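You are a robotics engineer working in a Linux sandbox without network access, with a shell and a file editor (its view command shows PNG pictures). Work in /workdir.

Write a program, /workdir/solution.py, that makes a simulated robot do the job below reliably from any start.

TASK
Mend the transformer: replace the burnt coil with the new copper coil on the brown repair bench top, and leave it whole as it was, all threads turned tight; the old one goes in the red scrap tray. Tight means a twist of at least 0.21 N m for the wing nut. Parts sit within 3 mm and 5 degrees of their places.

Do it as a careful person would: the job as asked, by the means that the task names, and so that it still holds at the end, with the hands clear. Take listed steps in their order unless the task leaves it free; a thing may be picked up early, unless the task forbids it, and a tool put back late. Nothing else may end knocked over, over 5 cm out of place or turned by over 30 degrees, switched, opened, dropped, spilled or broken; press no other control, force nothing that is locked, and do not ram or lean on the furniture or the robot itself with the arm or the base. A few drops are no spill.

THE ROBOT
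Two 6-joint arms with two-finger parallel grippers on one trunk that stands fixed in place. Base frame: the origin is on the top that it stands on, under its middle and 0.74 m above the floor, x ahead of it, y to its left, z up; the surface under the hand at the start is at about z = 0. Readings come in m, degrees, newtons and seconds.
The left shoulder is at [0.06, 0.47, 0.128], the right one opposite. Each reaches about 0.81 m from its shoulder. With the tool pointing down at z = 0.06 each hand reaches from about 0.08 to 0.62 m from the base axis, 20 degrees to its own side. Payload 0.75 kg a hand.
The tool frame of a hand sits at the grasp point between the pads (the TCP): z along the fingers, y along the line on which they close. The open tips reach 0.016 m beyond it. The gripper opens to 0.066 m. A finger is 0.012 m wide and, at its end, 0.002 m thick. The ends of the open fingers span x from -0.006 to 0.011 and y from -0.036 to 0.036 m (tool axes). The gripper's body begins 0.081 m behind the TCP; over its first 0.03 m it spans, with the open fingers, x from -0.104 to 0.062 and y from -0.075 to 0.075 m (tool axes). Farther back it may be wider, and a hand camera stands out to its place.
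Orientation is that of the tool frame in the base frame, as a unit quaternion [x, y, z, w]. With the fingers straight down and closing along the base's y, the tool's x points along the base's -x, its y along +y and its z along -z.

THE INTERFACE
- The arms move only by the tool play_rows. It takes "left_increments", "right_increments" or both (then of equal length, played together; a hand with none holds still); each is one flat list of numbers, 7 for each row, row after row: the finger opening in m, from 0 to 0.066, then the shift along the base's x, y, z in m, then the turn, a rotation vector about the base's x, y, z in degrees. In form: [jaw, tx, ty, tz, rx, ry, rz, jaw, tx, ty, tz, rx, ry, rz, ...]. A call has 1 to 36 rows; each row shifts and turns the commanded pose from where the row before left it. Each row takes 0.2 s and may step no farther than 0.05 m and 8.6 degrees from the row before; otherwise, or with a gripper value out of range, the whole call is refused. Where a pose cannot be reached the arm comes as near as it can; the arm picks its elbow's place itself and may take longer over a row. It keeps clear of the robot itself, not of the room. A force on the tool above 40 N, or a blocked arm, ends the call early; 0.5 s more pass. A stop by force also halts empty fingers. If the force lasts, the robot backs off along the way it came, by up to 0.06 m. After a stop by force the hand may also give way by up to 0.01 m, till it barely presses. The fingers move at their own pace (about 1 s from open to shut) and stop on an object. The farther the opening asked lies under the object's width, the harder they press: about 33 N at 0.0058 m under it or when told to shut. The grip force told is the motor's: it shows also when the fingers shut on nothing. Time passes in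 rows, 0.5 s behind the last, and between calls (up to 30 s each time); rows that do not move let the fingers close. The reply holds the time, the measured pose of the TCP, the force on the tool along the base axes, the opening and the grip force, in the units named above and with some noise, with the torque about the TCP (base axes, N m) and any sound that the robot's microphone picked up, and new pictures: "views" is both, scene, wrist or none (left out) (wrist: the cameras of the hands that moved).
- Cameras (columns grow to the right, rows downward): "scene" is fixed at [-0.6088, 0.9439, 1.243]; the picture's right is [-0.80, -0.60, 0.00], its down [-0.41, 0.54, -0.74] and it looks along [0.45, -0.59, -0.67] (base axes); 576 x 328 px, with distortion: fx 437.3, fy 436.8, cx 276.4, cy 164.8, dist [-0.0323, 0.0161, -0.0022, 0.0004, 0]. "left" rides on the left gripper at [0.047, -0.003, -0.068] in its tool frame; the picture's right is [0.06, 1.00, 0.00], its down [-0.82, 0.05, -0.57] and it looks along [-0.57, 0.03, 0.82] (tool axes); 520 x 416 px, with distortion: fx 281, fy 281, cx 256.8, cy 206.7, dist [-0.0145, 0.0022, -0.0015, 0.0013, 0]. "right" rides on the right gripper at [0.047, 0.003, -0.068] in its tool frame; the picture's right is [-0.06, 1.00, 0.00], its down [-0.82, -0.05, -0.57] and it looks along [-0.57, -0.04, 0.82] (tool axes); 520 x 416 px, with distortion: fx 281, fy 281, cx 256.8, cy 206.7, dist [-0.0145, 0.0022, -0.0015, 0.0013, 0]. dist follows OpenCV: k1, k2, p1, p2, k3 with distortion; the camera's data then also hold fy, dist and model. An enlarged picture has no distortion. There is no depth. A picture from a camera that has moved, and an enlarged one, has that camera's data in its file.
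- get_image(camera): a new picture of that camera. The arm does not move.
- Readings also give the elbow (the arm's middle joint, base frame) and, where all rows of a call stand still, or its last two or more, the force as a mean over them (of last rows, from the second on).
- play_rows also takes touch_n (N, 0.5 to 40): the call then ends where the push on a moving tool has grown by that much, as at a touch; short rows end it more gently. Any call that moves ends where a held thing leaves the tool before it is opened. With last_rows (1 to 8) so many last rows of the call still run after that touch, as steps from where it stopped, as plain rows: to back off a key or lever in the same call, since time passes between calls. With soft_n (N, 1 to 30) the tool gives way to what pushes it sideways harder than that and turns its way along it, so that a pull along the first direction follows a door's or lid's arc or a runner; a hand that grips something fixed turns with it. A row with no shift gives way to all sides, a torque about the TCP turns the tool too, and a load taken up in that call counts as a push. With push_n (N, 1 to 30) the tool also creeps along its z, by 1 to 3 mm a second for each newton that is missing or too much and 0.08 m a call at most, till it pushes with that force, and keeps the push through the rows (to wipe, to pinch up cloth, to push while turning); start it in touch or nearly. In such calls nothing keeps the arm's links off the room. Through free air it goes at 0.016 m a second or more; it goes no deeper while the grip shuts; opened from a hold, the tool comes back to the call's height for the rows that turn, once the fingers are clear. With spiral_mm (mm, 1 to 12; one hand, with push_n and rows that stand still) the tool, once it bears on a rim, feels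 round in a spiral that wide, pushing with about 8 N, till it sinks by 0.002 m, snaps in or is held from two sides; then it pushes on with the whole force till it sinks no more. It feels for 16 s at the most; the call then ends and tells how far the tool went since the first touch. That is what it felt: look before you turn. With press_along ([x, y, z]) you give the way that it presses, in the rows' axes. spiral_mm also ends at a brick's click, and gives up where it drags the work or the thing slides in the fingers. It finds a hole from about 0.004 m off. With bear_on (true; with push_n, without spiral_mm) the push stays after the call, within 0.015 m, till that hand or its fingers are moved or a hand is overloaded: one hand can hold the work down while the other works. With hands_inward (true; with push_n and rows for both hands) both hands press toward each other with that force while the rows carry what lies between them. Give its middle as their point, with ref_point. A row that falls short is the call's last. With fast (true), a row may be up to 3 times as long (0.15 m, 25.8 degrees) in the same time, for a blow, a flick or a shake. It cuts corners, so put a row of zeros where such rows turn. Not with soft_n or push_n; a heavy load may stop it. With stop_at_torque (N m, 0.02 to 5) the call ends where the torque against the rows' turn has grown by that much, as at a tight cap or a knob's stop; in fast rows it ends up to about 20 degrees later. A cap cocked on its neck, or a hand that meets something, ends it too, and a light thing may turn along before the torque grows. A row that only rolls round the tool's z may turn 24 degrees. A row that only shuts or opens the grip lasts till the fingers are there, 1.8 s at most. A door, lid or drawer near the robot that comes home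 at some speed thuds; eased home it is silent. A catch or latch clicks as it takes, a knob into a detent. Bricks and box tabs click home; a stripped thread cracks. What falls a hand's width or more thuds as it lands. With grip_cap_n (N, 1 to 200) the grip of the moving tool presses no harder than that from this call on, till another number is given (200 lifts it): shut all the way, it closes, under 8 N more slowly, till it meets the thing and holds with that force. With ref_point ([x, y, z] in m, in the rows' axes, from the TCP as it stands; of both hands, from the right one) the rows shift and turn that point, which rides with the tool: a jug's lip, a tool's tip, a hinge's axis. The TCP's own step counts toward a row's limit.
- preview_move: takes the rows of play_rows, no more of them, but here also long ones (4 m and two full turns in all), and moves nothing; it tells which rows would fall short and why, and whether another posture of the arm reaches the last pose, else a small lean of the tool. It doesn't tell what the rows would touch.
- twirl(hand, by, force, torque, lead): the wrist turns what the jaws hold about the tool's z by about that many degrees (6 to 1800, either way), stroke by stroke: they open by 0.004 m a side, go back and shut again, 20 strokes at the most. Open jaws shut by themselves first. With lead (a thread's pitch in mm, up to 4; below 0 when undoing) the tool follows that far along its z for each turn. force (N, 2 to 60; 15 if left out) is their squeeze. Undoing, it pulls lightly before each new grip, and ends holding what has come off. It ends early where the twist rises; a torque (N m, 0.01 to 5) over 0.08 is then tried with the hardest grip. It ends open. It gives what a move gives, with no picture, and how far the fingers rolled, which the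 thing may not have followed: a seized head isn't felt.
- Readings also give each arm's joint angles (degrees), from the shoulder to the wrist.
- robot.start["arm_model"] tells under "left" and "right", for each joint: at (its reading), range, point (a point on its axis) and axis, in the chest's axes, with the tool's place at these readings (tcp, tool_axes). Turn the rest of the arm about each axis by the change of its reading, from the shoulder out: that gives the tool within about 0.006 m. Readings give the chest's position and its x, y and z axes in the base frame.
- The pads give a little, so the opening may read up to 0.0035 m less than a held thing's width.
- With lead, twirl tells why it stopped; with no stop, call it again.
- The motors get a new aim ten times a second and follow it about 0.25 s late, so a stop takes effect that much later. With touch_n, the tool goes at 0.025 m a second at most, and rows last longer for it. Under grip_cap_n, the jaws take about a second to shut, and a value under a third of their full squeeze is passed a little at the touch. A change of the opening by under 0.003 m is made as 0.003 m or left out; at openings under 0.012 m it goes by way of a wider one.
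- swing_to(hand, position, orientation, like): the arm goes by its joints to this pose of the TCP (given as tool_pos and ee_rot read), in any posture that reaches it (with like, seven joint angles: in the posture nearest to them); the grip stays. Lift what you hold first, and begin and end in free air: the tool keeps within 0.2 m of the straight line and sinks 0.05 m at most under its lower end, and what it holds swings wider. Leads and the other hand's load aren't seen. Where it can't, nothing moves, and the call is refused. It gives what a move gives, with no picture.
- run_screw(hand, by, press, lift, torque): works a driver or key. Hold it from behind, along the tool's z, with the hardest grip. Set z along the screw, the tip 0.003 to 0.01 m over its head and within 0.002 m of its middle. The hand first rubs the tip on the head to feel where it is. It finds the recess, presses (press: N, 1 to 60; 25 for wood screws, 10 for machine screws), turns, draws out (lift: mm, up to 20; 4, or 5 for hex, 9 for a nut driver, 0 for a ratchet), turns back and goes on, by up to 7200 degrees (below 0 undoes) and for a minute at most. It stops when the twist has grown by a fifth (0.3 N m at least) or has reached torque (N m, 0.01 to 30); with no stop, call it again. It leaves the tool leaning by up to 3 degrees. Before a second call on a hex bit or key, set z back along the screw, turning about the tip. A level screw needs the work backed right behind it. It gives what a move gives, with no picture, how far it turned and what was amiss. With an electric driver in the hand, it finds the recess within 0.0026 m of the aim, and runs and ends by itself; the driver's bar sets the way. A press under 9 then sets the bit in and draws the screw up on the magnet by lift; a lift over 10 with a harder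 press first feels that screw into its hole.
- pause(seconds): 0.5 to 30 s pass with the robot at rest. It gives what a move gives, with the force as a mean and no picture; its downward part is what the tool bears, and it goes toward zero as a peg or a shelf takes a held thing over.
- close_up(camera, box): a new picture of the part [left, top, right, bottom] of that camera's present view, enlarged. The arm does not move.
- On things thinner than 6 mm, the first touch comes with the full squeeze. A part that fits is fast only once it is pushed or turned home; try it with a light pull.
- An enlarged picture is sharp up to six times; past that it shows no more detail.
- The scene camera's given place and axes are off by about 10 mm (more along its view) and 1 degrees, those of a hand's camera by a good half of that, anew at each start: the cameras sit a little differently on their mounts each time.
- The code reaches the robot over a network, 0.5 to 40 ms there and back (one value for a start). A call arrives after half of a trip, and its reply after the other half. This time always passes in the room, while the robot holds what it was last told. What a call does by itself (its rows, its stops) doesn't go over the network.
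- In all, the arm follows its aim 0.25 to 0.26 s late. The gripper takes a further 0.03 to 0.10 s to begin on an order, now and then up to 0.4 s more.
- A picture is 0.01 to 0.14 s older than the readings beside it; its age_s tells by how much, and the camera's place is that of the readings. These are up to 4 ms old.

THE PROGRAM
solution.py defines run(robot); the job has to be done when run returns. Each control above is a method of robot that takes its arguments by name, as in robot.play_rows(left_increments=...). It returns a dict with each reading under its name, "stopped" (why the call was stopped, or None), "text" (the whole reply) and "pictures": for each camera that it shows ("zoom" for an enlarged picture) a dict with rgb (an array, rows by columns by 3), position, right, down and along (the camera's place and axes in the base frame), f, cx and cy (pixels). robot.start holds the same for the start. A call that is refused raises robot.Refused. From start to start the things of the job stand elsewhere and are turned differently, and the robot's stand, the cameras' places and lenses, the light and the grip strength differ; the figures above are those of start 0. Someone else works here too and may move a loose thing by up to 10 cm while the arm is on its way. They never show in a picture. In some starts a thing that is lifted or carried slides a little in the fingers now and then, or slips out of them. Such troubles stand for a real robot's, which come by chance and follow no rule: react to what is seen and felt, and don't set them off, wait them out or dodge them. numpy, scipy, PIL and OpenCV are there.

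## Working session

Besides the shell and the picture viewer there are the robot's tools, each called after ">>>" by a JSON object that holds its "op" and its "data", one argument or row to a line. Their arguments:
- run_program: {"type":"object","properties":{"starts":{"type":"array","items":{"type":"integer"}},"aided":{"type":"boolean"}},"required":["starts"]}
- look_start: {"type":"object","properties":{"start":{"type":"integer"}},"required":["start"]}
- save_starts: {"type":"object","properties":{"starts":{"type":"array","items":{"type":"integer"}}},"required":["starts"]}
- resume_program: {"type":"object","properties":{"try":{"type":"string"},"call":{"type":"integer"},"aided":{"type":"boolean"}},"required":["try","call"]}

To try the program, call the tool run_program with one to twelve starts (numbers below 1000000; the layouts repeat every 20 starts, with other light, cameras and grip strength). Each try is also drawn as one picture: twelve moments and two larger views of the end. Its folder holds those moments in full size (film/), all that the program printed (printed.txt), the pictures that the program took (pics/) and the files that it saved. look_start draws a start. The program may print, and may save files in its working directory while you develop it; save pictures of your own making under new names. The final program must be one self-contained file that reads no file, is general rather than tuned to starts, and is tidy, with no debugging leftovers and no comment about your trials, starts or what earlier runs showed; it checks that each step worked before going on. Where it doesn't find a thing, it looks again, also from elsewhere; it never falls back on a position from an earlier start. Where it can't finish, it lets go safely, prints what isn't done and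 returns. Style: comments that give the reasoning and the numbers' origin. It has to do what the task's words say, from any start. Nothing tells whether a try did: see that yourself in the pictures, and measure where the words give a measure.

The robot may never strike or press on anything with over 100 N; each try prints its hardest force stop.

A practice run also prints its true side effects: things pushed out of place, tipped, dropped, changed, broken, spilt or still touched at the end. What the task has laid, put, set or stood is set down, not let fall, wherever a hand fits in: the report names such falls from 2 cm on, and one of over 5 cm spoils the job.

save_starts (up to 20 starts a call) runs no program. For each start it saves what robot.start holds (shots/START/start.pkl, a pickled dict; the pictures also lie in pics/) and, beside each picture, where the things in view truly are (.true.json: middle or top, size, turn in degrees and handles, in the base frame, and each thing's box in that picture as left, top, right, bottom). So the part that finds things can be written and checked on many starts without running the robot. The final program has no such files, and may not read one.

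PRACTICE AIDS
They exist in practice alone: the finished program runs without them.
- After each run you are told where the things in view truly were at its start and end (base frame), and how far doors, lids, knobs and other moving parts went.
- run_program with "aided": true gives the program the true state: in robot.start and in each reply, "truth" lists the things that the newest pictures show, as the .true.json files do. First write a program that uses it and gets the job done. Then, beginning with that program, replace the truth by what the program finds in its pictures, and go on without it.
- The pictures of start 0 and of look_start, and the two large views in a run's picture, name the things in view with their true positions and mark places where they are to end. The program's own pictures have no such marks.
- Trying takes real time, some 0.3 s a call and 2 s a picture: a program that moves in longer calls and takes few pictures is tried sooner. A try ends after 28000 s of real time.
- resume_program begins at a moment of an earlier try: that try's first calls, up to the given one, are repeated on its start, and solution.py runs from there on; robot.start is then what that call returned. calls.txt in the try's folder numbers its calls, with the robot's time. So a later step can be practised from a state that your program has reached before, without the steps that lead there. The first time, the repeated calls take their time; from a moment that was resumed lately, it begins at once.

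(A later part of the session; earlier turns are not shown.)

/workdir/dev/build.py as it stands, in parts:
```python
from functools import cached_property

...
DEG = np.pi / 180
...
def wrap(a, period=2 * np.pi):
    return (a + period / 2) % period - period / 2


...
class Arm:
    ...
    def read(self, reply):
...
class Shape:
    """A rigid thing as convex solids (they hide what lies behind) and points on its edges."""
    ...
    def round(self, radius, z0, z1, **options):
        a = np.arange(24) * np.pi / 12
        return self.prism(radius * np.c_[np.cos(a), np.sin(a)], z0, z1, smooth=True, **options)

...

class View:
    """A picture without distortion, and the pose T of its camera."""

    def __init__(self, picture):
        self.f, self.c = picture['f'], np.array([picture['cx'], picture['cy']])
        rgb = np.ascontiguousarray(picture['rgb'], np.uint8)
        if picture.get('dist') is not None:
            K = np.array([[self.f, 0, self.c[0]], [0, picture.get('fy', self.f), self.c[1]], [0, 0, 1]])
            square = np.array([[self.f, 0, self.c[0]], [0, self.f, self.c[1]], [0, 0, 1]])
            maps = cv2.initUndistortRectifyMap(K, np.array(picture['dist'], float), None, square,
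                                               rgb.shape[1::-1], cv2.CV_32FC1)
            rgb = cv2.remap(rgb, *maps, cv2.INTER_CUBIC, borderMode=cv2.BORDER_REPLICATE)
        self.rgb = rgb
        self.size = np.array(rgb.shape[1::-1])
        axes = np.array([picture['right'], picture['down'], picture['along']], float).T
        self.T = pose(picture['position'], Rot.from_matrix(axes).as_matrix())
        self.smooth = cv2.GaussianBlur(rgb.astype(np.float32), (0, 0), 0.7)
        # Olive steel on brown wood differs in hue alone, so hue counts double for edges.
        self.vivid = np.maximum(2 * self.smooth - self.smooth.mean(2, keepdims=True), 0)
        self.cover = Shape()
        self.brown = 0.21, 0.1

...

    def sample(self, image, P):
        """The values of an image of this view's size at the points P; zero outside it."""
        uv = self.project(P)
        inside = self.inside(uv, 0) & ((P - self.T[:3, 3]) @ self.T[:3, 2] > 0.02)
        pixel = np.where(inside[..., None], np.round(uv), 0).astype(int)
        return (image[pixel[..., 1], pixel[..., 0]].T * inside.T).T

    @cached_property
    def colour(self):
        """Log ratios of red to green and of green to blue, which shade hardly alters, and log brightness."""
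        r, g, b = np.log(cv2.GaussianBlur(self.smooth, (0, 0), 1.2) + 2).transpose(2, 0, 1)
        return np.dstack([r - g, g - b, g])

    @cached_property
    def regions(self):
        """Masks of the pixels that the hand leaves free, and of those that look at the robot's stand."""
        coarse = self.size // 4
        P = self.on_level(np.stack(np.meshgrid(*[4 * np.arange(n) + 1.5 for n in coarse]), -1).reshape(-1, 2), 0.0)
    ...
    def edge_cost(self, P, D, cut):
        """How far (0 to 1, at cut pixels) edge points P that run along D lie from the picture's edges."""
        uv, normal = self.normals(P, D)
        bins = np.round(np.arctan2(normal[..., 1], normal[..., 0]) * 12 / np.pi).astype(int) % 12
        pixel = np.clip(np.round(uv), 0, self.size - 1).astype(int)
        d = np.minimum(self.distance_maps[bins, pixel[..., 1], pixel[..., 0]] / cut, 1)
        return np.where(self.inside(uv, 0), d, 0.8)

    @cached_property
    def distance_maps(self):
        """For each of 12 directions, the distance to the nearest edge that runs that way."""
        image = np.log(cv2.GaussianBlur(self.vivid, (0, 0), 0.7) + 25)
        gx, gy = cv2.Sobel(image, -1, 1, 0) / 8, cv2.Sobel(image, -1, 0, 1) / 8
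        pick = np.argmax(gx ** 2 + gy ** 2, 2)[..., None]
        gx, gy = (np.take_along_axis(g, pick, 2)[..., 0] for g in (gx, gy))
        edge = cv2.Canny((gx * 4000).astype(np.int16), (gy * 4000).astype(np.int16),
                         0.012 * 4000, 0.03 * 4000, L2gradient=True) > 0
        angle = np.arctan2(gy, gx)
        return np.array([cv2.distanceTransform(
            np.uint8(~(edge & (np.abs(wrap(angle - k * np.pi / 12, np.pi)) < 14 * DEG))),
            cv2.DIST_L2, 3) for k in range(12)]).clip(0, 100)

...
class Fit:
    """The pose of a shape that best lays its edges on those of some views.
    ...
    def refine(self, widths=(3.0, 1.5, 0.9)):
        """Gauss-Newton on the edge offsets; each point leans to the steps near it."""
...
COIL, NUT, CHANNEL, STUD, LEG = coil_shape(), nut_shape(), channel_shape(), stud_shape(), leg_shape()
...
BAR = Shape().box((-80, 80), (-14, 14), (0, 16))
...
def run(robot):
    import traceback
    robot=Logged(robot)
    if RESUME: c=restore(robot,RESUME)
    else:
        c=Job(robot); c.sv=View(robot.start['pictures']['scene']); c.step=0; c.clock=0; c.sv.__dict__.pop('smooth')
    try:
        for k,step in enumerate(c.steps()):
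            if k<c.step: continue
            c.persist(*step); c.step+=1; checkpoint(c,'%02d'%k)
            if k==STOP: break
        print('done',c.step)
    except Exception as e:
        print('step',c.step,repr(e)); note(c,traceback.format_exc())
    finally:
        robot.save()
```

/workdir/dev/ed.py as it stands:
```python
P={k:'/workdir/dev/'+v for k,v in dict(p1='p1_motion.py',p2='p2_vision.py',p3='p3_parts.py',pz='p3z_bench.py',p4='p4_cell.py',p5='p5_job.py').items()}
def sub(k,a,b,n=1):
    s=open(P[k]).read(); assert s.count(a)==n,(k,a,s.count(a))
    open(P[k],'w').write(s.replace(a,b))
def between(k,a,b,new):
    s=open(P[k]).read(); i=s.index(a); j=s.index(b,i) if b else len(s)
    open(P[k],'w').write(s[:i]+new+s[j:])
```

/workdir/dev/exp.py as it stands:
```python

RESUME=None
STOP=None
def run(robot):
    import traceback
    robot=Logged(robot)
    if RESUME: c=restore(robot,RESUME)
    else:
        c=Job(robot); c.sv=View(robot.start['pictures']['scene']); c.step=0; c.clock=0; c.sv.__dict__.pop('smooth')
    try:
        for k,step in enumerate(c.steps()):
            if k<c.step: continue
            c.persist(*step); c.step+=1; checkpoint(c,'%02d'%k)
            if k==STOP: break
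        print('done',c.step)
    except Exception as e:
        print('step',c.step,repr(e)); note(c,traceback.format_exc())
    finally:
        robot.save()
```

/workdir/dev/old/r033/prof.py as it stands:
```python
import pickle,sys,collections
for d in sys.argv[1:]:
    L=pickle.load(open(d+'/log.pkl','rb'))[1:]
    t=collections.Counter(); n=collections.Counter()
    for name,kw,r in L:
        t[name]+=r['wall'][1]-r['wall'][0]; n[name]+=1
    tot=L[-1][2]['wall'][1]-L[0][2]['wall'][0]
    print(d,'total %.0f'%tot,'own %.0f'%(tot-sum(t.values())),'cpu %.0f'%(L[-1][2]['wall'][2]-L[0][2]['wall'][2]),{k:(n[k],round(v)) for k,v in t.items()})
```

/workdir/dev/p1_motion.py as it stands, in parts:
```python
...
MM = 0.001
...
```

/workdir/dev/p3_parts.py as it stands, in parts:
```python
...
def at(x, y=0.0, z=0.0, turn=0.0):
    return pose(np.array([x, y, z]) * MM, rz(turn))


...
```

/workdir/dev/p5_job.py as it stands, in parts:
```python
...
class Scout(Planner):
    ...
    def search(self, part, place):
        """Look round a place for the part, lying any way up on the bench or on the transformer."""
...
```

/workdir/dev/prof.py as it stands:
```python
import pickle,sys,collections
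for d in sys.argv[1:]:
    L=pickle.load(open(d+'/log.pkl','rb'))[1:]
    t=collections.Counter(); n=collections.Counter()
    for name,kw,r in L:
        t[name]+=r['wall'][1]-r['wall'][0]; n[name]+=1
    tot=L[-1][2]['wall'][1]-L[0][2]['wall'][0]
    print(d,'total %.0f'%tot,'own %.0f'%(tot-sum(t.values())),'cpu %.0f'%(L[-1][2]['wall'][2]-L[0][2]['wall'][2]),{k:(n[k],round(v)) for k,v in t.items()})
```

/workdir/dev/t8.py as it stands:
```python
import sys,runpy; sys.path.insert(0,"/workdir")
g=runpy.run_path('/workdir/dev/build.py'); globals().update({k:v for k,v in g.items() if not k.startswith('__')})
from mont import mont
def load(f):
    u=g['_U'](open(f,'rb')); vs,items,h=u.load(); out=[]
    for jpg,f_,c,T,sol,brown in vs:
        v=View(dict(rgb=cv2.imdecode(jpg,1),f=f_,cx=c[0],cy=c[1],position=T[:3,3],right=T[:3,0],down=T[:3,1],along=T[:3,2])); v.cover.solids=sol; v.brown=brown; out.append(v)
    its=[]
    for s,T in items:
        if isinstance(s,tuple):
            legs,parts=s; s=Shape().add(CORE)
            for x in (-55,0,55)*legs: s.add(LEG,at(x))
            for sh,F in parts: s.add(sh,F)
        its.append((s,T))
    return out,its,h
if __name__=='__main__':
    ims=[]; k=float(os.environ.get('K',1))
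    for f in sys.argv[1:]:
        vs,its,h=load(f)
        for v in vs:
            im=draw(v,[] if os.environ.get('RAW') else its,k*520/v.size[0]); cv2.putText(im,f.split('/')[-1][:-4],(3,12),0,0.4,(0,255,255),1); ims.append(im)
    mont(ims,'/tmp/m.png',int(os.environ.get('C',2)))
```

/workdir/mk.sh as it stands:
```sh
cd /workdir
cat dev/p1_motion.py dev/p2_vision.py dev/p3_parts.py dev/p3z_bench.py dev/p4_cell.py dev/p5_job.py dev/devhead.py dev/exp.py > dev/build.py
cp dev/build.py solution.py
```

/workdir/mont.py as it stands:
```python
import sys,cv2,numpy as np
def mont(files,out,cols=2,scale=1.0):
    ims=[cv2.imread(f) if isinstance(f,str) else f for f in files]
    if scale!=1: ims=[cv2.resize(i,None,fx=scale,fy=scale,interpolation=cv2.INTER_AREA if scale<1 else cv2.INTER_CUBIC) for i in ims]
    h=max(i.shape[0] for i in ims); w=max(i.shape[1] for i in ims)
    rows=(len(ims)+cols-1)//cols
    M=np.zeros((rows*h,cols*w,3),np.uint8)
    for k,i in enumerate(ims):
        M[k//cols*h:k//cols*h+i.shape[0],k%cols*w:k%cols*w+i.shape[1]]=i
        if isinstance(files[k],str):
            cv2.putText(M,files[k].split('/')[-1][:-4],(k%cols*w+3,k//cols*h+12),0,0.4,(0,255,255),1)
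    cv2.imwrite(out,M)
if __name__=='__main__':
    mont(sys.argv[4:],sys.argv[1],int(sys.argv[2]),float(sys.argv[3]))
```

>>> {"op": "run_program", "data": {
  "starts": [3,6,7,8,9,11,13,14,15,16,17,38]
}}

```text
start 3: the program did not end by itself; ended at 158 s after 67 calls; force stops 0; side effects: none; picture: runs/035_start3/film.png
truly, at the start (base frame, m): copper coil middle [0.155, 0.015, 0.056], turned -90.0 degrees; copper coil middle [0.052, -0.159, 0.03], turned -130.0 degrees; copper coil middle [0.155, -0.095, 0.056], turned -90.0 degrees; laminated bar middle [0.155, -0.04, 0.088], turned -90.0 degrees; clamp channel middle [0.155, -0.04, 0.093], turned -90.0 degrees; wing nut middle [0.155, 0.046, 0.107], turned -90.0 degrees; wing nut middle [0.155, -0.126, 0.107], turned -90.0 degrees; burnt coil middle [0.155, -0.04, 0.056], turned -90.0 degrees; red scrap tray top [0.185, 0.235, 0.004], turned -90.0 degrees; leaflet middle [0.406, -0.135, 0.133], turned -106.0 degrees; red scrap tray middle [0.185, 0.235, 0.015], turned -90.0 degrees; transformer core middle [0.155, -0.04, 0.057], turned -90.0 degrees
truly, at the end (base frame, m): copper coil middle [0.155, 0.015, 0.056], turned -90.0 degrees; copper coil middle [0.052, -0.159, 0.03], turned -130.0 degrees; copper coil middle [0.155, -0.095, 0.056], turned -90.0 degrees; laminated bar middle [0.155, -0.04, 0.088], turned -90.0 degrees; clamp channel middle [0.155, -0.04, 0.093], turned -90.0 degrees; wing nut middle [0.155, 0.046, 0.107], turned -90.0 degrees; wing nut middle [0.155, -0.126, 0.107], turned -90.0 degrees; burnt coil middle [0.155, -0.04, 0.056], turned -90.0 degrees; red scrap tray top [0.185, 0.235, 0.004], turned -90.0 degrees; red scrap tray middle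 [0.185, 0.235, 0.015], turned -90.0 degrees; yellow wound tooth middle [-0.115, -0.3, 0.034], turned -84.0 degrees; transformer core middle [0.155, -0.04, 0.057], turned -90.0 degrees

start 6: the simulator could not run this start; take another

start 7: the simulator could not run this start; take another

start 8: the program ran to its end; ended at 1429 s after 798 calls; force stops 0; side effects: none; picture: runs/035_start8/film.png
truly, at the start (base frame, m): copper coil middle [0.155, 0.015, 0.056], turned -90.0 degrees; copper coil middle [-0.042, -0.162, 0.03], turned 56.0 degrees; copper coil middle [0.155, -0.095, 0.056], turned -90.0 degrees; clamp channel middle [0.155, -0.04, 0.093], turned -90.0 degrees; wing nut middle [0.155, 0.046, 0.107], turned -90.0 degrees; wing nut middle [0.155, -0.126, 0.107], turned -90.0 degrees; burnt coil middle [0.155, -0.04, 0.056], turned -90.0 degrees; red scrap tray top [0.185, 0.235, 0.004], turned -90.0 degrees; leaflet middle [0.448, 0.033, 0.133], turned -97.0 degrees; transformer core middle [0.155, -0.04, 0.057], turned -90.0 degrees; red scrap tray middle [0.185, 0.235, 0.015], turned -90.0 degrees
truly, at the end (base frame, m): copper coil middle [0.155, 0.015, 0.056], turned -90.0 degrees; copper coil middle [0.155, -0.04, 0.056], turned 90.0 degrees; copper coil middle [0.155, -0.095, 0.056], turned -90.0 degrees; laminated bar middle [0.155, -0.041, 0.088], turned -90.0 degrees; clamp channel middle [0.156, -0.041, 0.093], turned -90.0 degrees; wing nut middle [0.155, 0.046, 0.107], turned -154.0 degrees; wing nut middle [0.155, -0.126, 0.107], turned 55.0 degrees; burnt coil middle [0.185, 0.238, 0.034], turned -59.0 degrees; red scrap tray top [0.185, 0.235, 0.004], turned -90.0 degrees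; red scrap tray middle [0.185, 0.235, 0.015], turned -90.0 degrees; transformer core middle [0.155, -0.04, 0.057], turned -90.0 degrees; yellow wound tooth middle [-0.115, -0.3, 0.034], turned -84.0 degrees; leaflet middle [0.448, 0.033, 0.133], turned -97.0 degrees
done 16

start 9: the program ran to its end; ended at 1488 s after 829 calls; force stops 0; side effects: none; picture: runs/035_start9/film.png
truly, at the start (base frame, m): copper coil middle [0.105, -0.035, 0.056], turned -90.0 degrees; copper coil middle [-0.174, -0.218, 0.03], turned -142.0 degrees; copper coil middle [0.105, -0.145, 0.056], turned -90.0 degrees; laminated bar middle [0.105, -0.09, 0.088], turned -90.0 degrees; clamp channel middle [0.105, -0.09, 0.093], turned -90.0 degrees; wing nut middle [0.105, -0.004, 0.107], turned -90.0 degrees; wing nut middle [0.105, -0.176, 0.107], turned -90.0 degrees; burnt coil middle [0.105, -0.09, 0.056], turned -90.0 degrees; red scrap tray top [0.135, 0.185, 0.004], turned -90.0 degrees; leaflet middle [0.383, -0.009, 0.133], turned -79.0 degrees
truly, at the end (base frame, m): copper coil middle [0.105, -0.035, 0.056], turned -90.0 degrees; copper coil middle [0.105, -0.09, 0.056], turned 90.0 degrees; copper coil middle [0.105, -0.145, 0.056], turned -90.0 degrees; clamp channel middle [0.106, -0.09, 0.093], turned -90.0 degrees; wing nut middle [0.105, -0.004, 0.107], turned 25.0 degrees; wing nut middle [0.105, -0.176, 0.107], turned 56.0 degrees; burnt coil middle [0.137, 0.185, 0.034], turned -75.0 degrees; red scrap tray top [0.135, 0.185, 0.004], turned -90.0 degrees; red scrap tray middle [0.135, 0.185, 0.015], turned -90.0 degrees; transformer core middle [0.105, -0.09, 0.057], turned -90.0 degrees; yellow wound tooth middle [-0.165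, -0.35, 0.034], turned -84.0 degrees; leaflet middle [0.383, -0.009, 0.133], turned -79.0 degrees
done 16

start 11: the simulator could not run this start; take another

start 13: the simulator could not run this start; take another

start 14: the simulator could not run this start; take another

start 15: the program ran to its end; ended at 1481 s after 809 calls; force stops 0; side effects: none; picture: runs/035_start15/film.png
truly, at the start (base frame, m): copper coil middle [0.105, 0.015, 0.056], turned -90.0 degrees; copper coil middle [0.103, -0.25, 0.03], turned -10.0 degrees; copper coil middle [0.105, -0.095, 0.056], turned -90.0 degrees; clamp channel middle [0.105, -0.04, 0.093], turned -90.0 degrees; wing nut middle [0.105, 0.046, 0.107], turned -90.0 degrees; wing nut middle [0.105, -0.126, 0.107], turned -90.0 degrees; burnt coil middle [0.105, -0.04, 0.056], turned -90.0 degrees; red scrap tray top [0.135, 0.235, 0.004], turned -90.0 degrees; leaflet middle [0.357, -0.127, 0.133], turned -92.0 degrees; red scrap tray middle [0.135, 0.235, 0.015], turned -90.0 degrees; transformer core middle [0.105, -0.04, 0.057], turned -90.0 degrees
truly, at the end (base frame, m): copper coil middle [0.105, 0.015, 0.056], turned -90.0 degrees; copper coil middle [0.105, -0.04, 0.056], turned -90.0 degrees; copper coil middle [0.105, -0.095, 0.056], turned -90.0 degrees; clamp channel middle [0.105, -0.04, 0.093], turned -90.0 degrees; wing nut middle [0.105, 0.046, 0.107], turned 169.0 degrees; wing nut middle [0.105, -0.126, 0.107], turned 51.0 degrees; burnt coil middle [0.139, 0.238, 0.034], turned -71.0 degrees; red scrap tray top [0.135, 0.235, 0.004], turned -90.0 degrees; red scrap tray middle [0.135, 0.235, 0.015], turned -90.0 degrees; leaflet middle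 [0.357, -0.127, 0.133], turned -92.0 degrees; transformer core middle [0.105, -0.04, 0.057], turned -90.0 degrees
done 16

start 16: the program ran to its end; ended at 1545 s after 887 calls; force stops 0; side effects: none; picture: runs/035_start16/film.png
truly, at the start (base frame, m): copper coil middle [0.105, -0.035, 0.056], turned -90.0 degrees; copper coil middle [0.004, -0.237, 0.03], turned -86.0 degrees; copper coil middle [0.105, -0.145, 0.056], turned -90.0 degrees; clamp channel middle [0.105, -0.09, 0.093], turned -90.0 degrees; wing nut middle [0.105, -0.004, 0.107], turned -90.0 degrees; wing nut middle [0.105, -0.176, 0.107], turned -90.0 degrees; burnt coil middle [0.105, -0.09, 0.056], turned -90.0 degrees; red scrap tray top [0.135, 0.185, 0.004], turned -90.0 degrees; leaflet middle [0.307, -0.207, 0.133], turned -95.0 degrees; transformer core middle [0.105, -0.09, 0.057], turned -90.0 degrees
truly, at the end (base frame, m): copper coil middle [0.105, -0.035, 0.056], turned -90.0 degrees; copper coil middle [0.105, -0.09, 0.056], turned -90.0 degrees; copper coil middle [0.105, -0.145, 0.056], turned -90.0 degrees; laminated bar middle [0.105, -0.089, 0.088], turned -90.0 degrees; clamp channel middle [0.105, -0.09, 0.093], turned -90.0 degrees; wing nut middle [0.105, -0.004, 0.107], turned 38.0 degrees; wing nut middle [0.105, -0.176, 0.107], turned -138.0 degrees; burnt coil middle [0.136, 0.183, 0.034], turned -75.0 degrees; red scrap tray top [0.135, 0.185, 0.004], turned -90.0 degrees; leaflet middle [0.307, -0.207, 0.133], turned -95.0 degrees; red scrap tray middle [0.135, 0.185, 0.015], turned -90.0 degrees; transformer core middle [0.105, -0.09, 0.057], turned -90.0 degrees
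done 16

start 17: the program ran to its end; ended at 999 s after 577 calls; force stops 0; side effects: trafo clamp is still touched; picture: runs/035_start17/film.png
truly, at the start (base frame, m): copper coil middle [0.205, 0.015, 0.056], turned -90.0 degrees; copper coil middle [0.189, -0.233, 0.03], turned -156.0 degrees; copper coil middle [0.205, -0.095, 0.056], turned -90.0 degrees; laminated bar middle [0.205, -0.04, 0.088], turned -90.0 degrees; clamp channel middle [0.205, -0.04, 0.093], turned -90.0 degrees; wing nut middle [0.205, 0.046, 0.107], turned -90.0 degrees; wing nut middle [0.205, -0.126, 0.107], turned -90.0 degrees; burnt coil middle [0.205, -0.04, 0.056], turned -90.0 degrees; red scrap tray top [0.235, 0.235, 0.004], turned -90.0 degrees; leaflet middle [0.466, 0.028, 0.133], turned -99.0 degrees; transformer core middle [0.205, -0.04, 0.057], turned -90.0 degrees; red scrap tray middle [0.235, 0.235, 0.015], turned -90.0 degrees
truly, at the end (base frame, m): copper coil middle [0.205, 0.015, 0.056], turned -90.0 degrees; copper coil middle [0.205, -0.04, 0.056], turned -90.0 degrees; copper coil middle [0.205, -0.095, 0.056], turned -90.0 degrees; laminated bar middle [0.206, -0.04, 0.088], turned -90.0 degrees; clamp channel middle [0.205, -0.015, 0.116], turned -90.0 degrees; wing nut middle [0.09, 0.118, 0.009], turned -175.0 degrees; wing nut middle [0.055, -0.171, 0.009], turned 1.0 degrees; burnt coil middle [0.236, 0.236, 0.034], turned -52.0 degrees; red scrap tray top [0.235, 0.235, 0.004], turned -90.0 degrees; transformer core middle [0.205, -0.04, 0.057], turned -90.0 degrees; red scrap tray middle [0.235, 0.235, 0.015], turned -90.0 degrees; leaflet middle [0.466, 0.028, 0.133], turned -99.0 degrees; yellow wound tooth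 middle [-0.065, -0.3, 0.034], turned -84.0 degrees
step 9 Failed('the clamp channel does not go on')

start 38: the program ran to its end; ended at 1557 s after 894 calls; force stops 0; side effects: none; picture: runs/035_start38/film.png
truly, at the start (base frame, m): copper coil middle [0.205, -0.035, 0.056], turned -90.0 degrees; copper coil middle [-0.026, -0.24, 0.03], turned 18.0 degrees; copper coil middle [0.205, -0.145, 0.056], turned -90.0 degrees; clamp channel middle [0.205, -0.09, 0.093], turned -90.0 degrees; wing nut middle [0.205, -0.004, 0.107], turned -90.0 degrees; wing nut middle [0.205, -0.176, 0.107], turned -90.0 degrees; burnt coil middle [0.205, -0.09, 0.056], turned -90.0 degrees; red scrap tray top [0.235, 0.185, 0.004], turned -90.0 degrees; leaflet middle [0.468, -0.118, 0.133], turned -96.0 degrees; transformer core middle [0.205, -0.09, 0.057], turned -90.0 degrees; red scrap tray middle [0.235, 0.185, 0.015], turned -90.0 degrees
truly, at the end (base frame, m): copper coil middle [0.205, -0.035, 0.056], turned -90.0 degrees; copper coil middle [0.205, -0.09, 0.056], turned -90.0 degrees; copper coil middle [0.205, -0.145, 0.056], turned -90.0 degrees; clamp channel middle [0.205, -0.091, 0.093], turned -90.0 degrees; wing nut middle [0.205, -0.004, 0.107], turned 42.0 degrees; wing nut middle [0.205, -0.176, 0.107], turned -148.0 degrees; burnt coil middle [0.236, 0.183, 0.034], turned -58.0 degrees; red scrap tray top [0.235, 0.185, 0.004], turned -90.0 degrees; red scrap tray middle [0.235, 0.185, 0.015], turned -90.0 degrees; transformer core middle [0.205, -0.09, 0.057], turned -90.0 degrees; yellow wound tooth middle [-0.065, -0.35, 0.034], turned -84.0 degrees; leaflet middle [0.468, -0.118, 0.133], turned -96.0 degrees
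done 16
```

```bash
cd /workdir; ls runs | grep 035; cat runs/035_start3/printed.txt | tail; tail -3 runs/035_start3/notes.txt; tail -3 runs/035_start3/calls.txt | cut -c1-200; python3 dev/prof.py runs/035_start{8,9,15,16,17,38}; python3 - <<'E'
import pickle,time
for s in (8,9,15,16,17,38):
    L=pickle.load(open('/workdir/runs/035_start%d/log.pkl'%s,'rb'))[1:]
    print(s,time.strftime('%H:%M',time.gmtime(L[0][2]['wall'][0])),time.strftime('%H:%M',time.gmtime(L[-1][2]['wall'][1])))
E
for s in 8 9 15 16 17 38; do echo == $s; grep -E "MISHAP|LOCATED|STOPPED|GRIP|strangers" runs/035_start$s/notes.txt | cut -c1-220; done; free -m
```

```text
035_start11
035_start13
035_start14
035_start15
035_start16
035_start17
035_start3
035_start38
035_start6
035_start7
035_start8
035_start9
[63 149]  fly right top 0.310 cost 0.0
[65 154]  fly right top 0.310 cost 0.0
[67 158] shades [ 0.42 -0.55  0.41]
65 153.8 s get_image
66 158.1 s play_rows
67 158.2 s get_image
runs/035_start8 total 2597 own 1061 cpu 228 {'swing_to': (2, 1), 'play_rows': (523, 1306), 'get_image': (152, 130), 'close_up': (121, 99)}
runs/035_start9 total 2620 own 952 cpu 187 {'swing_to': (2, 1), 'play_rows': (552, 1417), 'get_image': (150, 146), 'close_up': (125, 104)}
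runs/035_start15 total 2680 own 1064 cpu 236 {'swing_to': (2, 1), 'play_rows': (537, 1373), 'get_image': (149, 140), 'close_up': (121, 103)}
runs/035_start16 total 2734 own 1076 cpu 226 {'swing_to': (2, 1), 'play_rows': (608, 1416), 'get_image': (151, 133), 'close_up': (126, 108)}
runs/035_start17 total 1901 own 909 cpu 144 {'swing_to': (3, 2), 'play_rows': (361, 821), 'get_image': (120, 97), 'close_up': (93, 72)}
runs/035_start38 total 2661 own 1004 cpu 193 {'swing_to': (2, 1), 'play_rows': (619, 1424), 'get_image': (149, 129), 'close_up': (124, 104)}
8 02:27 03:11
9 02:27 03:11
15 02:27 03:12
16 02:27 03:13
17 02:27 02:59
38 02:27 03:12
== 8
[406 766] MISHAP Missing install ['laminated bar']
[412 783] strangers [[0.119, -0.249, 0.003], [0.063, -0.361, 0.003], [-0.08, -0.189, 0.003]]
[418 804] LOCATED laminated bar False [ 128.85 -281.29   -2.47   -0.13   -5.51  -72.39] was [  88.36 -235.93   -1.98    0.5     0.56  -72.45]
== 9
[580 1073] MISHAP Missing install ['wing nut']
[589 1095] LOCATED wing nut False [ 150.35 -246.89   -2.38   -2.2     2.27   48.3 ] was [ 204.39 -258.61    0.14   -0.3     0.23   54.8 ]
== 15
[451 856] MISHAP Missing install ['clamp channel']
[457 873] LOCATED clamp channel False [-110.67 -263.83   -0.23   -0.57   -0.35  -56.94] was [-124.18 -185.19   -3.5    -0.01   -0.71  -56.83]
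== 16
== 17
[297 576] GRIP 0.0278 0.1
[297 576] MISHAP Slipped lay_aside ['']
[304 592] LOCATED clamp channel False [ 301.67 -325.16   -2.18    0.33    3.35 -148.78] was [ 334.62 -304.83   87.43    0.69   -0.38 -148.61]
== 38
               total        used        free      shared  buff/cache   available
Mem:            3984         375        3662          13         141        3608
Swap:              0           0           0
```

```bash
cd /workdir/runs/035_start17 && awk '/checkpoint 08/{f=1} f' notes.txt | cut -c1-190 | head -90
```

```text
[447 830] == checkpoint 08 call 447
[447 830] plan clamp channel 1.9 right twist 0 lean 0 [272.4, 1.9]
[447 830]  fly right top 0.165 cost 0.0
[450 839]    see clamp channel 0.74 n503 (1) [ 1.07  0.35  0.65 -0.4   0.32  0.19]
[454 843]    see clamp channel 0.71 n536 (1) [ 1.26  0.58  0.26  0.16 -0.2   0.05]
[458 851] gripped clamp channel 2 0.0348 26.7 [-0.4  -0.53  0.1  -0.04 -0.18  0.14]
[459 853] lifted None [ 0.4   0.09 29.78  0.17 -0.14 -0.05] F [ 2.6 -0.5 -3.8]
[461 853]    load 0.58 n551 [-0.21 -0.14  0.33 -0.1   0.12 -0.06] in hand [-0.4  -0.01 -0.21  0.02 -0.28  0.07]
[461 853]  fly right top 0.154 cost 0.0
[464 860]    load 0.66 n528 [-0.09  3.58 -0.07 -3.61  0.03  0.12] in hand [-4.73 -0.06 -0.43 -0.04 -3.89 -0.12]
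[464 860]    core 0.82 n105 [-0.14  0.11  0.17  0.14 -0.24 -0.01]
[467 863]    load 0.66 n555 [-0.01  2.3   0.23 -0.17  0.05  0.16] in hand [-7.07  0.   -0.66 -0.06 -4.06 -0.16]
[467 863]    core 0.88 n106 [-0.33  0.04  0.18  0.07 -0.25 -0.1 ]
[474 873]    load 0.64 n550 [-0.01  0.19 -0.03 -0.02 -0.    0.17] in hand [-7.27 -0.01 -0.64 -0.   -4.08 -0.17]
[474 873] align 2 [ 0.11  0.02 -0.52 -0.05 -0.   -0.16]
[477 876]    load 0.60 n608 [ 0.01  0.35  0.15  5.03  0.01 -0.21] in hand [-6.57  0.01 -0.73  0.    0.96  0.18]
[477 876] entered [0. 0.] 10.594723685043855 -0.6372888510668695 6.899981935870422 [-1.1  0.1 -3.2]
[488 891]    load 0.62 n562 [ 0.04  0.55  0.2  -0.22 -0.03 -0.15] in hand [-7.17  0.04 -0.94  0.02  0.74  0.15]
[488 891] align 7 [-0.29 -0.5  -0.17  0.36  0.21  0.03]
[491 894]    load 0.60 n629 [-0.17  1.88 -0.28  6.28 -0.04 -0.3 ] in hand [-7.7  -0.18 -0.59  0.05  7.02  0.29]
[491 894] entered [0. 0.] 10.796122807162856 -1.061241831487031 8.146752142313025 [ 1.2  1.6 -2.2]
[501 906]    load 0.62 n613 [-0.18  0.84 -0.02 -0.04 -0.06 -0.29] in hand [-8.55 -0.18 -0.57  0.04  6.97  0.29]
[501 906] align 6 [-0.02 -0.78 -0.7  -0.21  0.34  0.25]
[505 910]    load 0.62 n623 [-0.19  1.93 -0.01 -0.01 -0.1  -0.29] in hand [-10.48  -0.2   -0.56   0.08   6.97   0.29]
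[505 910] align 2 [ 0.14 -1.95 -0.17  0.01  0.25 -0.  ]
[509 914]    load 0.61 n637 [-0.2   2.9  -0.03 -0.04  0.05 -0.28] in hand [-13.39  -0.17  -0.56  -0.07   6.92   0.28]
[509 914] align 2 [ 0.02 -2.91 -0.13  0.53  0.22 -0.1 ]
[512 918]    load 0.74 n560 [-0.2   0.    0.26  5.73  0.02 -0.28] in hand [-12.22  -0.19  -1.02  -0.01  12.65   0.27]
[512 918] entered [1. 0.] 10.698212686445329 -0.8544143681982908 6.800001589249915 [ 0.9 -1.3 -3.1]
[523 932]    load 0.73 n561 [-0.21  0.05 -0.06 -0.02 -0.04 -0.26] in hand [-12.27  -0.21  -0.96   0.01  12.63   0.27]
[523 932] align 7 [-0.06  0.05  0.44  0.04  0.02  0.02]
[526 935]    load 0.73 n515 [-0.22  0.01  0.15  5.06 -0.   -0.26] in hand [-11.27  -0.22  -1.39  -0.    17.69   0.23]
[526 935] entered [-1.  0.] 9.511715244465577 -1.265629094806278 6.772361664978771 [-1.9 -6.9 -5.6]
[531 940]    load 0.77 n517 [-0.22  0.04 -0.05 -0.01 -0.04 -0.23] in hand [-11.31  -0.21  -1.33   0.01  17.68   0.23]
[531 940] align 1 [-0.25 -0.25  0.59 -0.05  0.15 -0.04]
[534 943]    load 0.75 n486 [-0.25 -0.03  0.32  5.09 -0.02 -0.28] in hand [-10.3   -0.24  -2.03  -0.    22.77   0.27]
[534 943] entered [0. 1.] 9.604083697916362 -1.0555911916304042 6.6232162918263455 [ 1.8  3.1 -1.9]
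[554 971]    load 0.83 n489 [-0.22  0.03 -0.06 -0.06 -0.06 -0.24] in hand [-10.35  -0.21  -1.96   0.01  22.71   0.25]
[554 971] align -1 [-0.39  0.1  -0.27  0.42  0.79  0.1 ]
[557 974]    load 0.84 n472 [-0.23 -0.02  0.29  3.39 -0.05 -0.22] in hand [-9.69 -0.21 -2.55  0.   26.09  0.27]
[557 974] entered [ 0. -1.] 7.596401756164328 -0.649928290533844 3.6467588495865844 [2.2 7.  1.7]
[565 984]    load 0.85 n471 [-0.22  0.04 -0.08  0.02 -0.07 -0.24] in hand [-9.73 -0.21 -2.47  0.01 26.11  0.25]
[565 984] align 4 [-0.2  -0.29 -0.26 -0.25  0.63  0.25]
[568 988]    load 0.83 n457 [-0.24 -0.01  0.21  3.39 -0.06 -0.26] in hand [-9.11 -0.22 -3.01  0.   29.5   0.29]
[568 988] entered [2. 0.] 8.10512601939889 -1.1048444067135836 4.706463992494105 [ 3.6 11.8  4.3]
[573 994]    load 0.85 n440 [-0.24  0.05 -0.06  0.04 -0.08 -0.27] in hand [-9.15 -0.23 -2.95  0.01 29.54  0.29]
[573 994] align 1 [-0.03 -0.15 -0.08 -0.35  0.01 -0.11]
[576 997]    load 0.83 n411 [-0.25 -0.02  0.29  3.82 -0.05 -0.3 ] in hand [-8.46 -0.23 -3.66  0.   33.37  0.3 ]
[576 997] entered [-2.  0.] 8.297644712587593 -1.3262554483932307 5.128718358317068 [ -3.4 -11.9  -5.6]
[577 999] Traceback (most recent call last):
  File "solution.py", line 1856, in run
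    c.persist(*step); c.step+=1; checkpoint(c,'%02d'%k)
    ~~~~~~~~~^^^^^^^
  File "solution.py", line 1776, in persist
    return step(*arguments)
  File "solution.py", line 1734, in install
    self.fit_on(hand)
    ~~~~~~~~~~~^^^^^^
  File "solution.py", line 1587, in fit_on
    raise Failed('the %s does not go on' % part.name)
<run_path>.Failed: the clamp channel does not go on
```

```bash
cd /workdir && for s in 6 7 11 13 14; do echo $s $(ls runs/035_start$s | wc -l) $(tail -1 runs/035_start$s/notes.txt 2>/dev/null); done; dmesg 2>/dev/null | tail -5; cd runs/035_start17 && C=4 K=0.9 python3 /workdir/dev/t8.py v0461_load.pkl v0464_load.pkl v0467_load.pkl v0474_load.pkl v0477_load.pkl v0509_load.pkl
```

```text
6 13 [68 161] spot scrap tray 0.68 n339 [186.44 289.76 3.25 0.34 -1.8 89.38] [0.76 0.76 0.78 0.82]
7 13 [67 156] shades [ 0.47 -0.55 0.48]
11 13 [68 161] spot scrap tray 0.81 n241 [194.06 241.05 0.53 -0.73 -0.13 89.71] [0.74 0.81 0.79 0.7 ]
13 13 [68 160] found scrap tray [188.31 234.18 0. 0. 0. 89.38]
14 13 [67 153] spot scrap tray 0.73 n346 [283.09 234.47 -2.35 -1.04 -2.13 89.51] [0.71 0.73 0.72 0.67]
```

View /tmp/m.png

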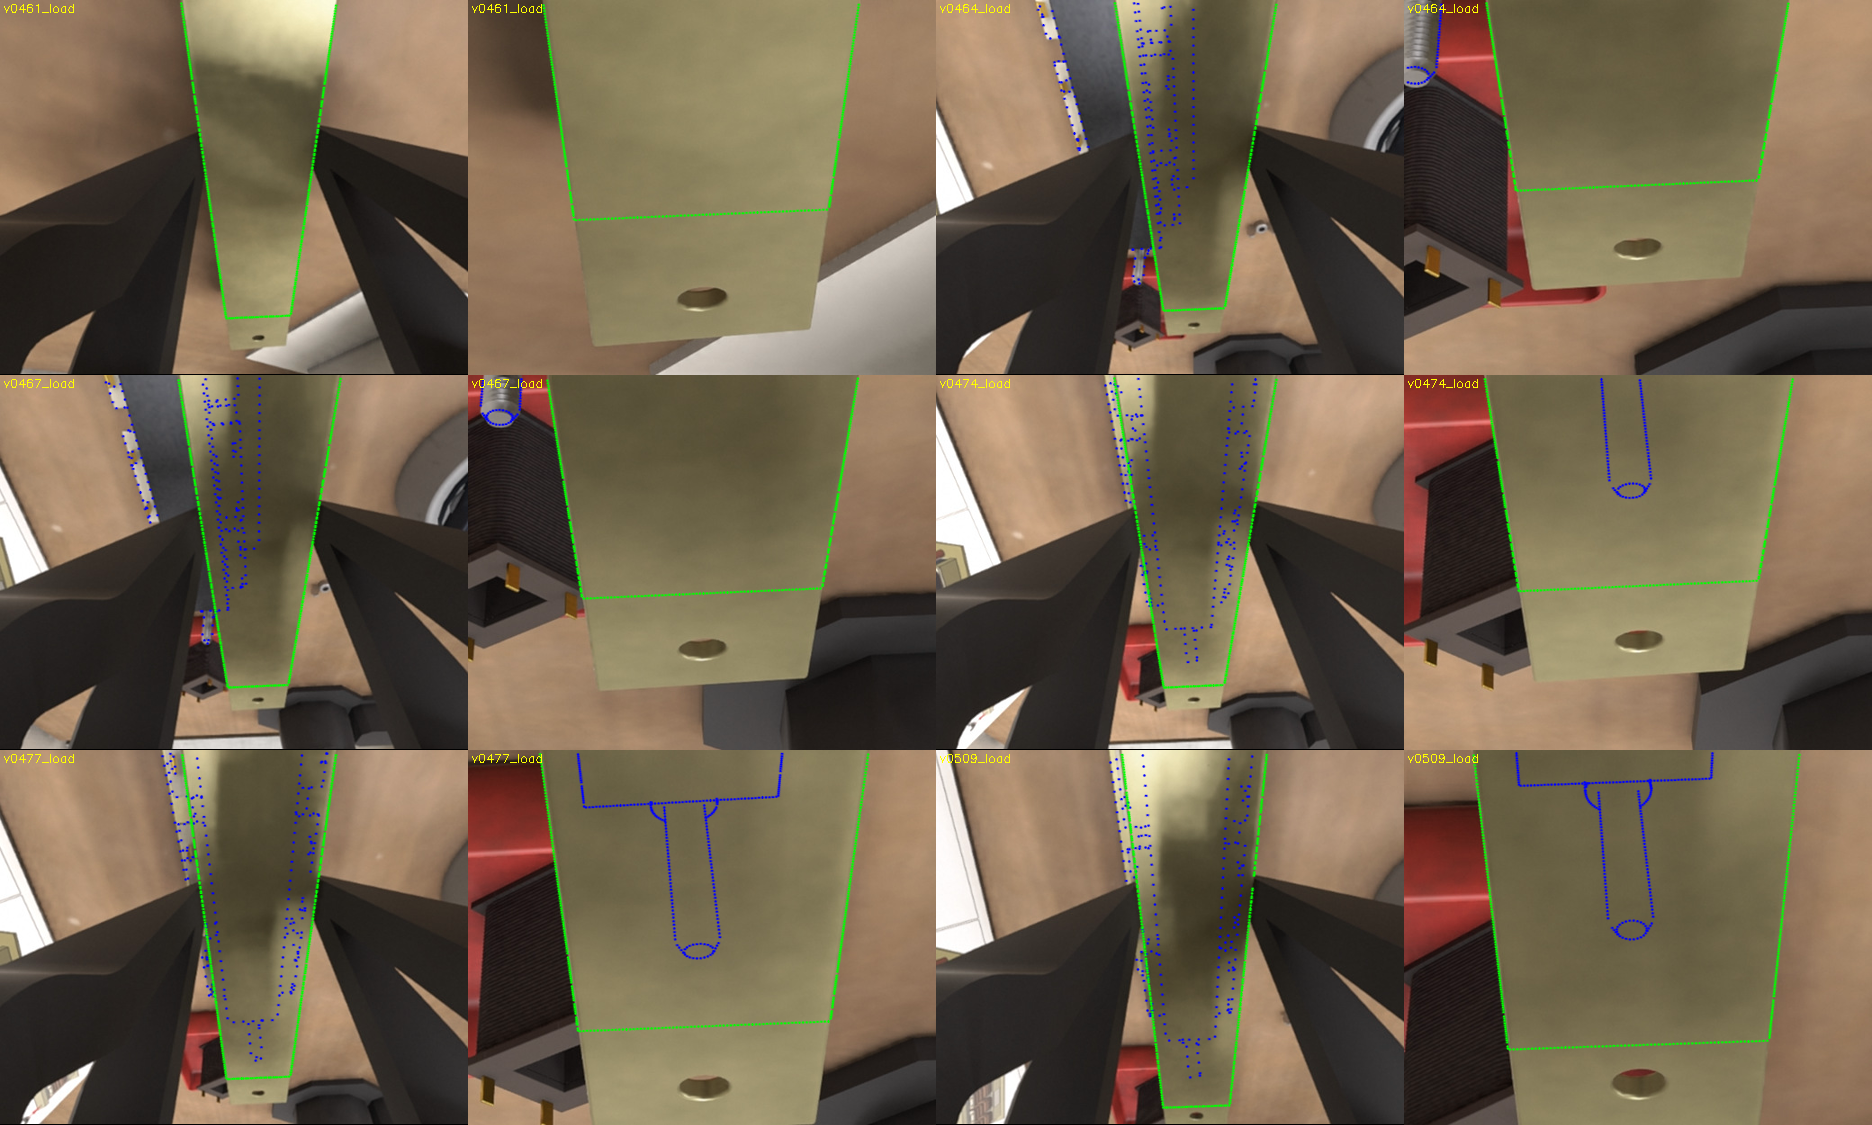

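```bash
cd /workdir/dev && /usr/bin/env python3 - <<'E'
import subprocess,resource
subprocess.run(['python3','c2.py','14']); print('before',resource.getrusage(resource.RUSAGE_CHILDREN).ru_maxrss/1024)
E
python3 - <<'E'
from ed import *
sub('p1',"from functools import cached_property","from functools import cached_property, lru_cache")
sub('p2','''class View:
''','''def recent(method):
    """A property that is kept for the last few views only: such images take some megabytes each."""
    return property(lru_cache(5)(method))


class View:
''')
between('p2',"        self.smooth = cv2.GaussianBlur(rgb","        self.cover = Shape()","")
sub('p2','''    @cached_property
    def colour(self):''','''    @recent
    def vivid(self):
        """The picture for finding edges. Olive steel on brown wood differs in hue alone, so hue counts double."""
        smooth = cv2.GaussianBlur(self.rgb.astype(np.float32), (0, 0), 0.7)
        return np.maximum(2 * smooth - smooth.mean(2, keepdims=True), 0)

    @recent
    def colour(self):''')
sub('p2',"np.log(cv2.GaussianBlur(self.smooth, (0, 0), 1.2) + 2)","np.log(cv2.GaussianBlur(self.rgb.astype(np.float32), (0, 0), 1.4) + 2)")
sub('p2','''    @cached_property
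    def distance_maps(self):
        """For each of 12 directions, the distance to the nearest edge that runs that way."""''','''    @recent
    def distance_maps(self):
        """For each of 12 directions, the distance (quarter pixels) to the nearest edge that runs that way."""''')
sub('p2','''        return np.array([cv2.distanceTransform(
            np.uint8(~(edge & (np.abs(wrap(angle - k * np.pi / 12, np.pi)) < 14 * DEG))),
            cv2.DIST_L2, 3) for k in range(12)]).clip(0, 100)''','''        others = (np.uint8(~edge | (np.abs(wrap(angle - k * np.pi / 12, np.pi)) > 14 * DEG)) for k in range(12))
        return np.array([np.uint8(np.minimum(4 * cv2.distanceTransform(other, cv2.DIST_L2, 3) + 0.5, 255)) for other in others])''')
sub('p2',"pixel[..., 0]] / cut, 1)","pixel[..., 0]] / (4 * cut), 1)")
E
sed -i "s/; c.sv.__dict__.pop('smooth')//" exp.py; sh ../mk.sh; python3 - <<'E'
import subprocess,resource
subprocess.run(['python3','c2.py','14']); print('after',resource.getrusage(resource.RUSAGE_CHILDREN).ru_maxrss/1024)
E
python3 - <<'E'
import subprocess,resource
subprocess.run(['python3','build.py']); print('bare',resource.getrusage(resource.RUSAGE_CHILDREN).ru_maxrss/1024)
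E
cat > c3.py <<'E'
import sys,glob,re,collections; sys.path.insert(0,'/workdir/dev')
exec(open('/workdir/dev/t8.py').read().split("if __name__")[0])
for d in sys.argv[1:]:
  res=collections.defaultdict(list)
  for f in sorted(glob.glob(d+'/v*_load.pkl')+glob.glob(d+'/v*_see.pkl')):
    vs,its,h=load(f)
    s,T=its[-1] if 'load' in f else its[0]
    if len(s.edges) not in (len(CHANNEL.edges),len(BAR.edges)): continue
    ends=Shape(); ends.solids=s.solids; ends.edges=s.edges[np.abs(s.edges[:,3])<0.5]
    e=Fit(ends,vs,T,np.full(6,1e-5)).refine((1.0,))
    res['bar' if len(s.edges)==len(BAR.edges) else 'channel',f[-8:-4]].append('%.2f/%d'%(e.match,e.count))
  print(d)
  for k,v in res.items(): print('  ',k,*v)
E
python3 c3.py ../runs/035_start{17,8,15} ../runs/034_start18
```

```text
14 [(0.67, 12), (0.35, 156), (0.26, 249)] [(0.66, 20), (0.48, 78), (0.4, 221)] red 1 33s cop 6 9s
before 554.30078125
14 [(0.67, 12), (0.35, 156), (0.27, 249)] [(0.66, 20), (0.49, 80), (0.4, 221)] red 2 33s cop 6 10s
after 229.921875
bare 105.19921875
../runs/035_start17
   ('channel', '_see') 0.83/93 0.81/96 0.02/92 0.02/95
   ('channel', 'load') 0.85/98 0.75/97 0.02/98 0.02/97 0.02/97 0.01/96 0.01/98 0.01/98 0.02/100 0.03/100 0.03/99 0.03/99 0.00/0 0.00/0 0.00/0 0.00/0 0.00/0 0.00/0 0.00/0 0.00/0 0.00/0 0.00/0 0.00/0
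   ('bar', '_see') 0.94/75 0.92/78 0.94/78 0.96/75 0.96/78 0.93/78
   ('bar', 'load') 0.94/81 0.94/81 0.95/81 0.94/81 0.93/81 0.93/81 0.86/81 0.84/81 0.92/81
../runs/035_start8
   ('channel', '_see') 0.77/93 0.75/97 0.76/96 0.78/93 0.69/96 0.80/96
   ('channel', 'load') 0.86/100 0.76/100 0.79/100 0.67/100 0.76/99 0.75/99 0.89/99 0.89/99 0.77/99
   ('bar', '_see') 0.95/76 0.87/79 0.97/79 0.01/56 0.02/76 0.96/81 0.97/78
   ('bar', 'load') 0.96/83 0.96/83 0.96/83 0.96/83 0.95/83 0.95/83 0.90/82 0.88/82 0.95/82
../runs/035_start15
   ('channel', '_see') 0.82/92 0.85/95 0.60/95 0.01/93 0.70/91 0.62/95 0.86/95
   ('channel', 'load') 0.91/98 0.88/98 0.64/98 0.61/98 0.91/98 0.92/98 0.94/98 0.88/98
   ('bar', '_see') 0.95/75 0.88/77 0.96/77 0.96/75 0.95/77 0.88/77
   ('bar', 'load') 0.96/80 0.96/80 0.95/80 0.93/81 0.94/81 0.92/81 0.86/81 0.96/80
../runs/034_start18
   ('channel', '_see') 0.81/91 0.82/94 0.69/94 0.70/91 0.69/93 0.82/93
   ('channel', 'load') 0.92/96 0.50/96 0.38/96 0.46/96 0.72/96 0.74/96 0.95/96 0.92/96
   ('bar', '_see') 0.94/74 0.93/76 0.93/74 0.93/76 0.95/76 0.95/74 0.95/76 0.94/76
   ('bar', 'load') 0.95/79 0.96/79 0.86/79 0.95/79 0.96/79 0.90/79 0.90/79 0.85/79 0.82/79 0.96/79
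```

```bash
cd /workdir/dev && cat > c4.py <<'E'
import sys,glob; sys.path.insert(0,'/workdir/dev')
exec(open('/workdir/dev/t8.py').read().split("if __name__")[0])
# hole size and place on the channel
for f in sys.argv[1:]:
    vs,its,h=load(f); s,T=its[-1]
    if len(s.edges)!=len(CHANNEL.edges): continue
    out=[]
    for r in (3.2,3.4,3.6,3.8,4.0,4.3):
        H=Shape()
        for x in (-86,86): H.round(r,10.9,11,T=at(x),edges='t')
        H.solids=[]
        e=Fit(H,vs[1:],T,np.r_[1e-3,1e-3,1e-5,1e-5,1e-5,1e-5]).search(); out.append((r,round(e.match,2),(T[:3,:3].T@e.x[:3]/MM).round(1)[:2].tolist()))
    print(f[-16:],max(out,key=lambda o:o[1]))
E
python3 c4.py ../runs/035_start8/v0[2345]*load.pkl ../runs/035_start15/v0[2345]*load.pkl; sed -n '/^class Part/,/^class Cell/p' p4_cell.py
```

```text
8/v0295_load.pkl (3.6, 0.69, [0.2, -0.0])
8/v0298_load.pkl (3.8, 0.68, [-0.0, -0.0])
8/v0301_load.pkl (3.6, 0.7, [0.1, -0.2])
8/v0481_load.pkl (3.6, 0.69, [0.0, -0.2])
8/v0484_load.pkl (3.8, 0.59, [0.2, -0.1])
8/v0489_load.pkl (3.8, 0.62, [0.4, -0.2])
8/v0500_load.pkl (3.6, 0.74, [0.1, -0.1])
8/v0507_load.pkl (3.6, 0.76, [0.1, -0.1])
8/v0510_load.pkl (3.8, 0.62, [-0.2, -0.1])
5/v0285_load.pkl (3.8, 0.69, [-0.1, -0.0])
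5/v0288_load.pkl (3.8, 0.83, [-0.0, -0.1])
5/v0291_load.pkl (4.0, 0.7, [-0.3, -0.2])
5/v0472_load.pkl (4.0, 0.79, [0.1, -0.0])
5/v0475_load.pkl (3.8, 0.69, [-0.0, -0.1])
5/v0478_load.pkl (3.8, 0.65, [0.0, -0.0])
5/v0493_load.pkl (4.0, 0.69, [-0.5, 0.1])
5/v0496_load.pkl (3.6, 0.68, [0.1, 0.1])
class Part:
    play = 1 * MM
    moved = False

    def __init__(self, name, shape, seat, size, opening=0, tips=0, entry=0, weight=0.0, middle=3.8):
        self.name, self.shape, self.seat, self.weight = name, shape, seat, weight
        self.size = np.array(size) * MM
        self.opening, self.tips, self.entry, self.middle = opening * MM, tips * MM, entry * MM, middle * MM
        self.least, self.twists = (0.35, 8.0) if shape is NUT else (0.45, 0.6)
        self.fitted = seat
        self.T = None
        self.in_hand = None

    def grip(self, lean=0.0):
        """The tool's pose in the part's frame."""
        return down([0, 0, self.tips], 0) @ pose(R=rot([0, -lean, 0])) @ pose([-self.middle, 0, -16 * MM])

    @property
    def centre(self):
        return UP * self.size[2] / 2

    def rests(self):
        """The ways in which the part can lie on a level top, upright first."""
        turns = {COIL: [(0, 90), (0, -90), (90, 0), (-90, 0), (180, 0)], NUT: [(0, 100), (0, -100)],
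                 BAR: [(90, 0)], CHANNEL: [(180, 0)], TRAY: []}[self.shape]
        for turn in [(0, 0)] + turns:
            R = rot(np.radians([*turn, 0]))
            yield pose(-UP * (self.shape.edges[:, :3] @ R[2]).min(), R)

    def footprint(self, margin=0.0):
        """Points some 2 cm apart all over the part's underside, widened by the margin."""
        x, y = (np.linspace(-half, half, 2 + int(half / 0.01)) for half in self.size[:2] / 2 + margin)
        return np.stack(np.meshgrid(x, y, 0.0), -1).reshape(-1, 3)


class Cell:
```

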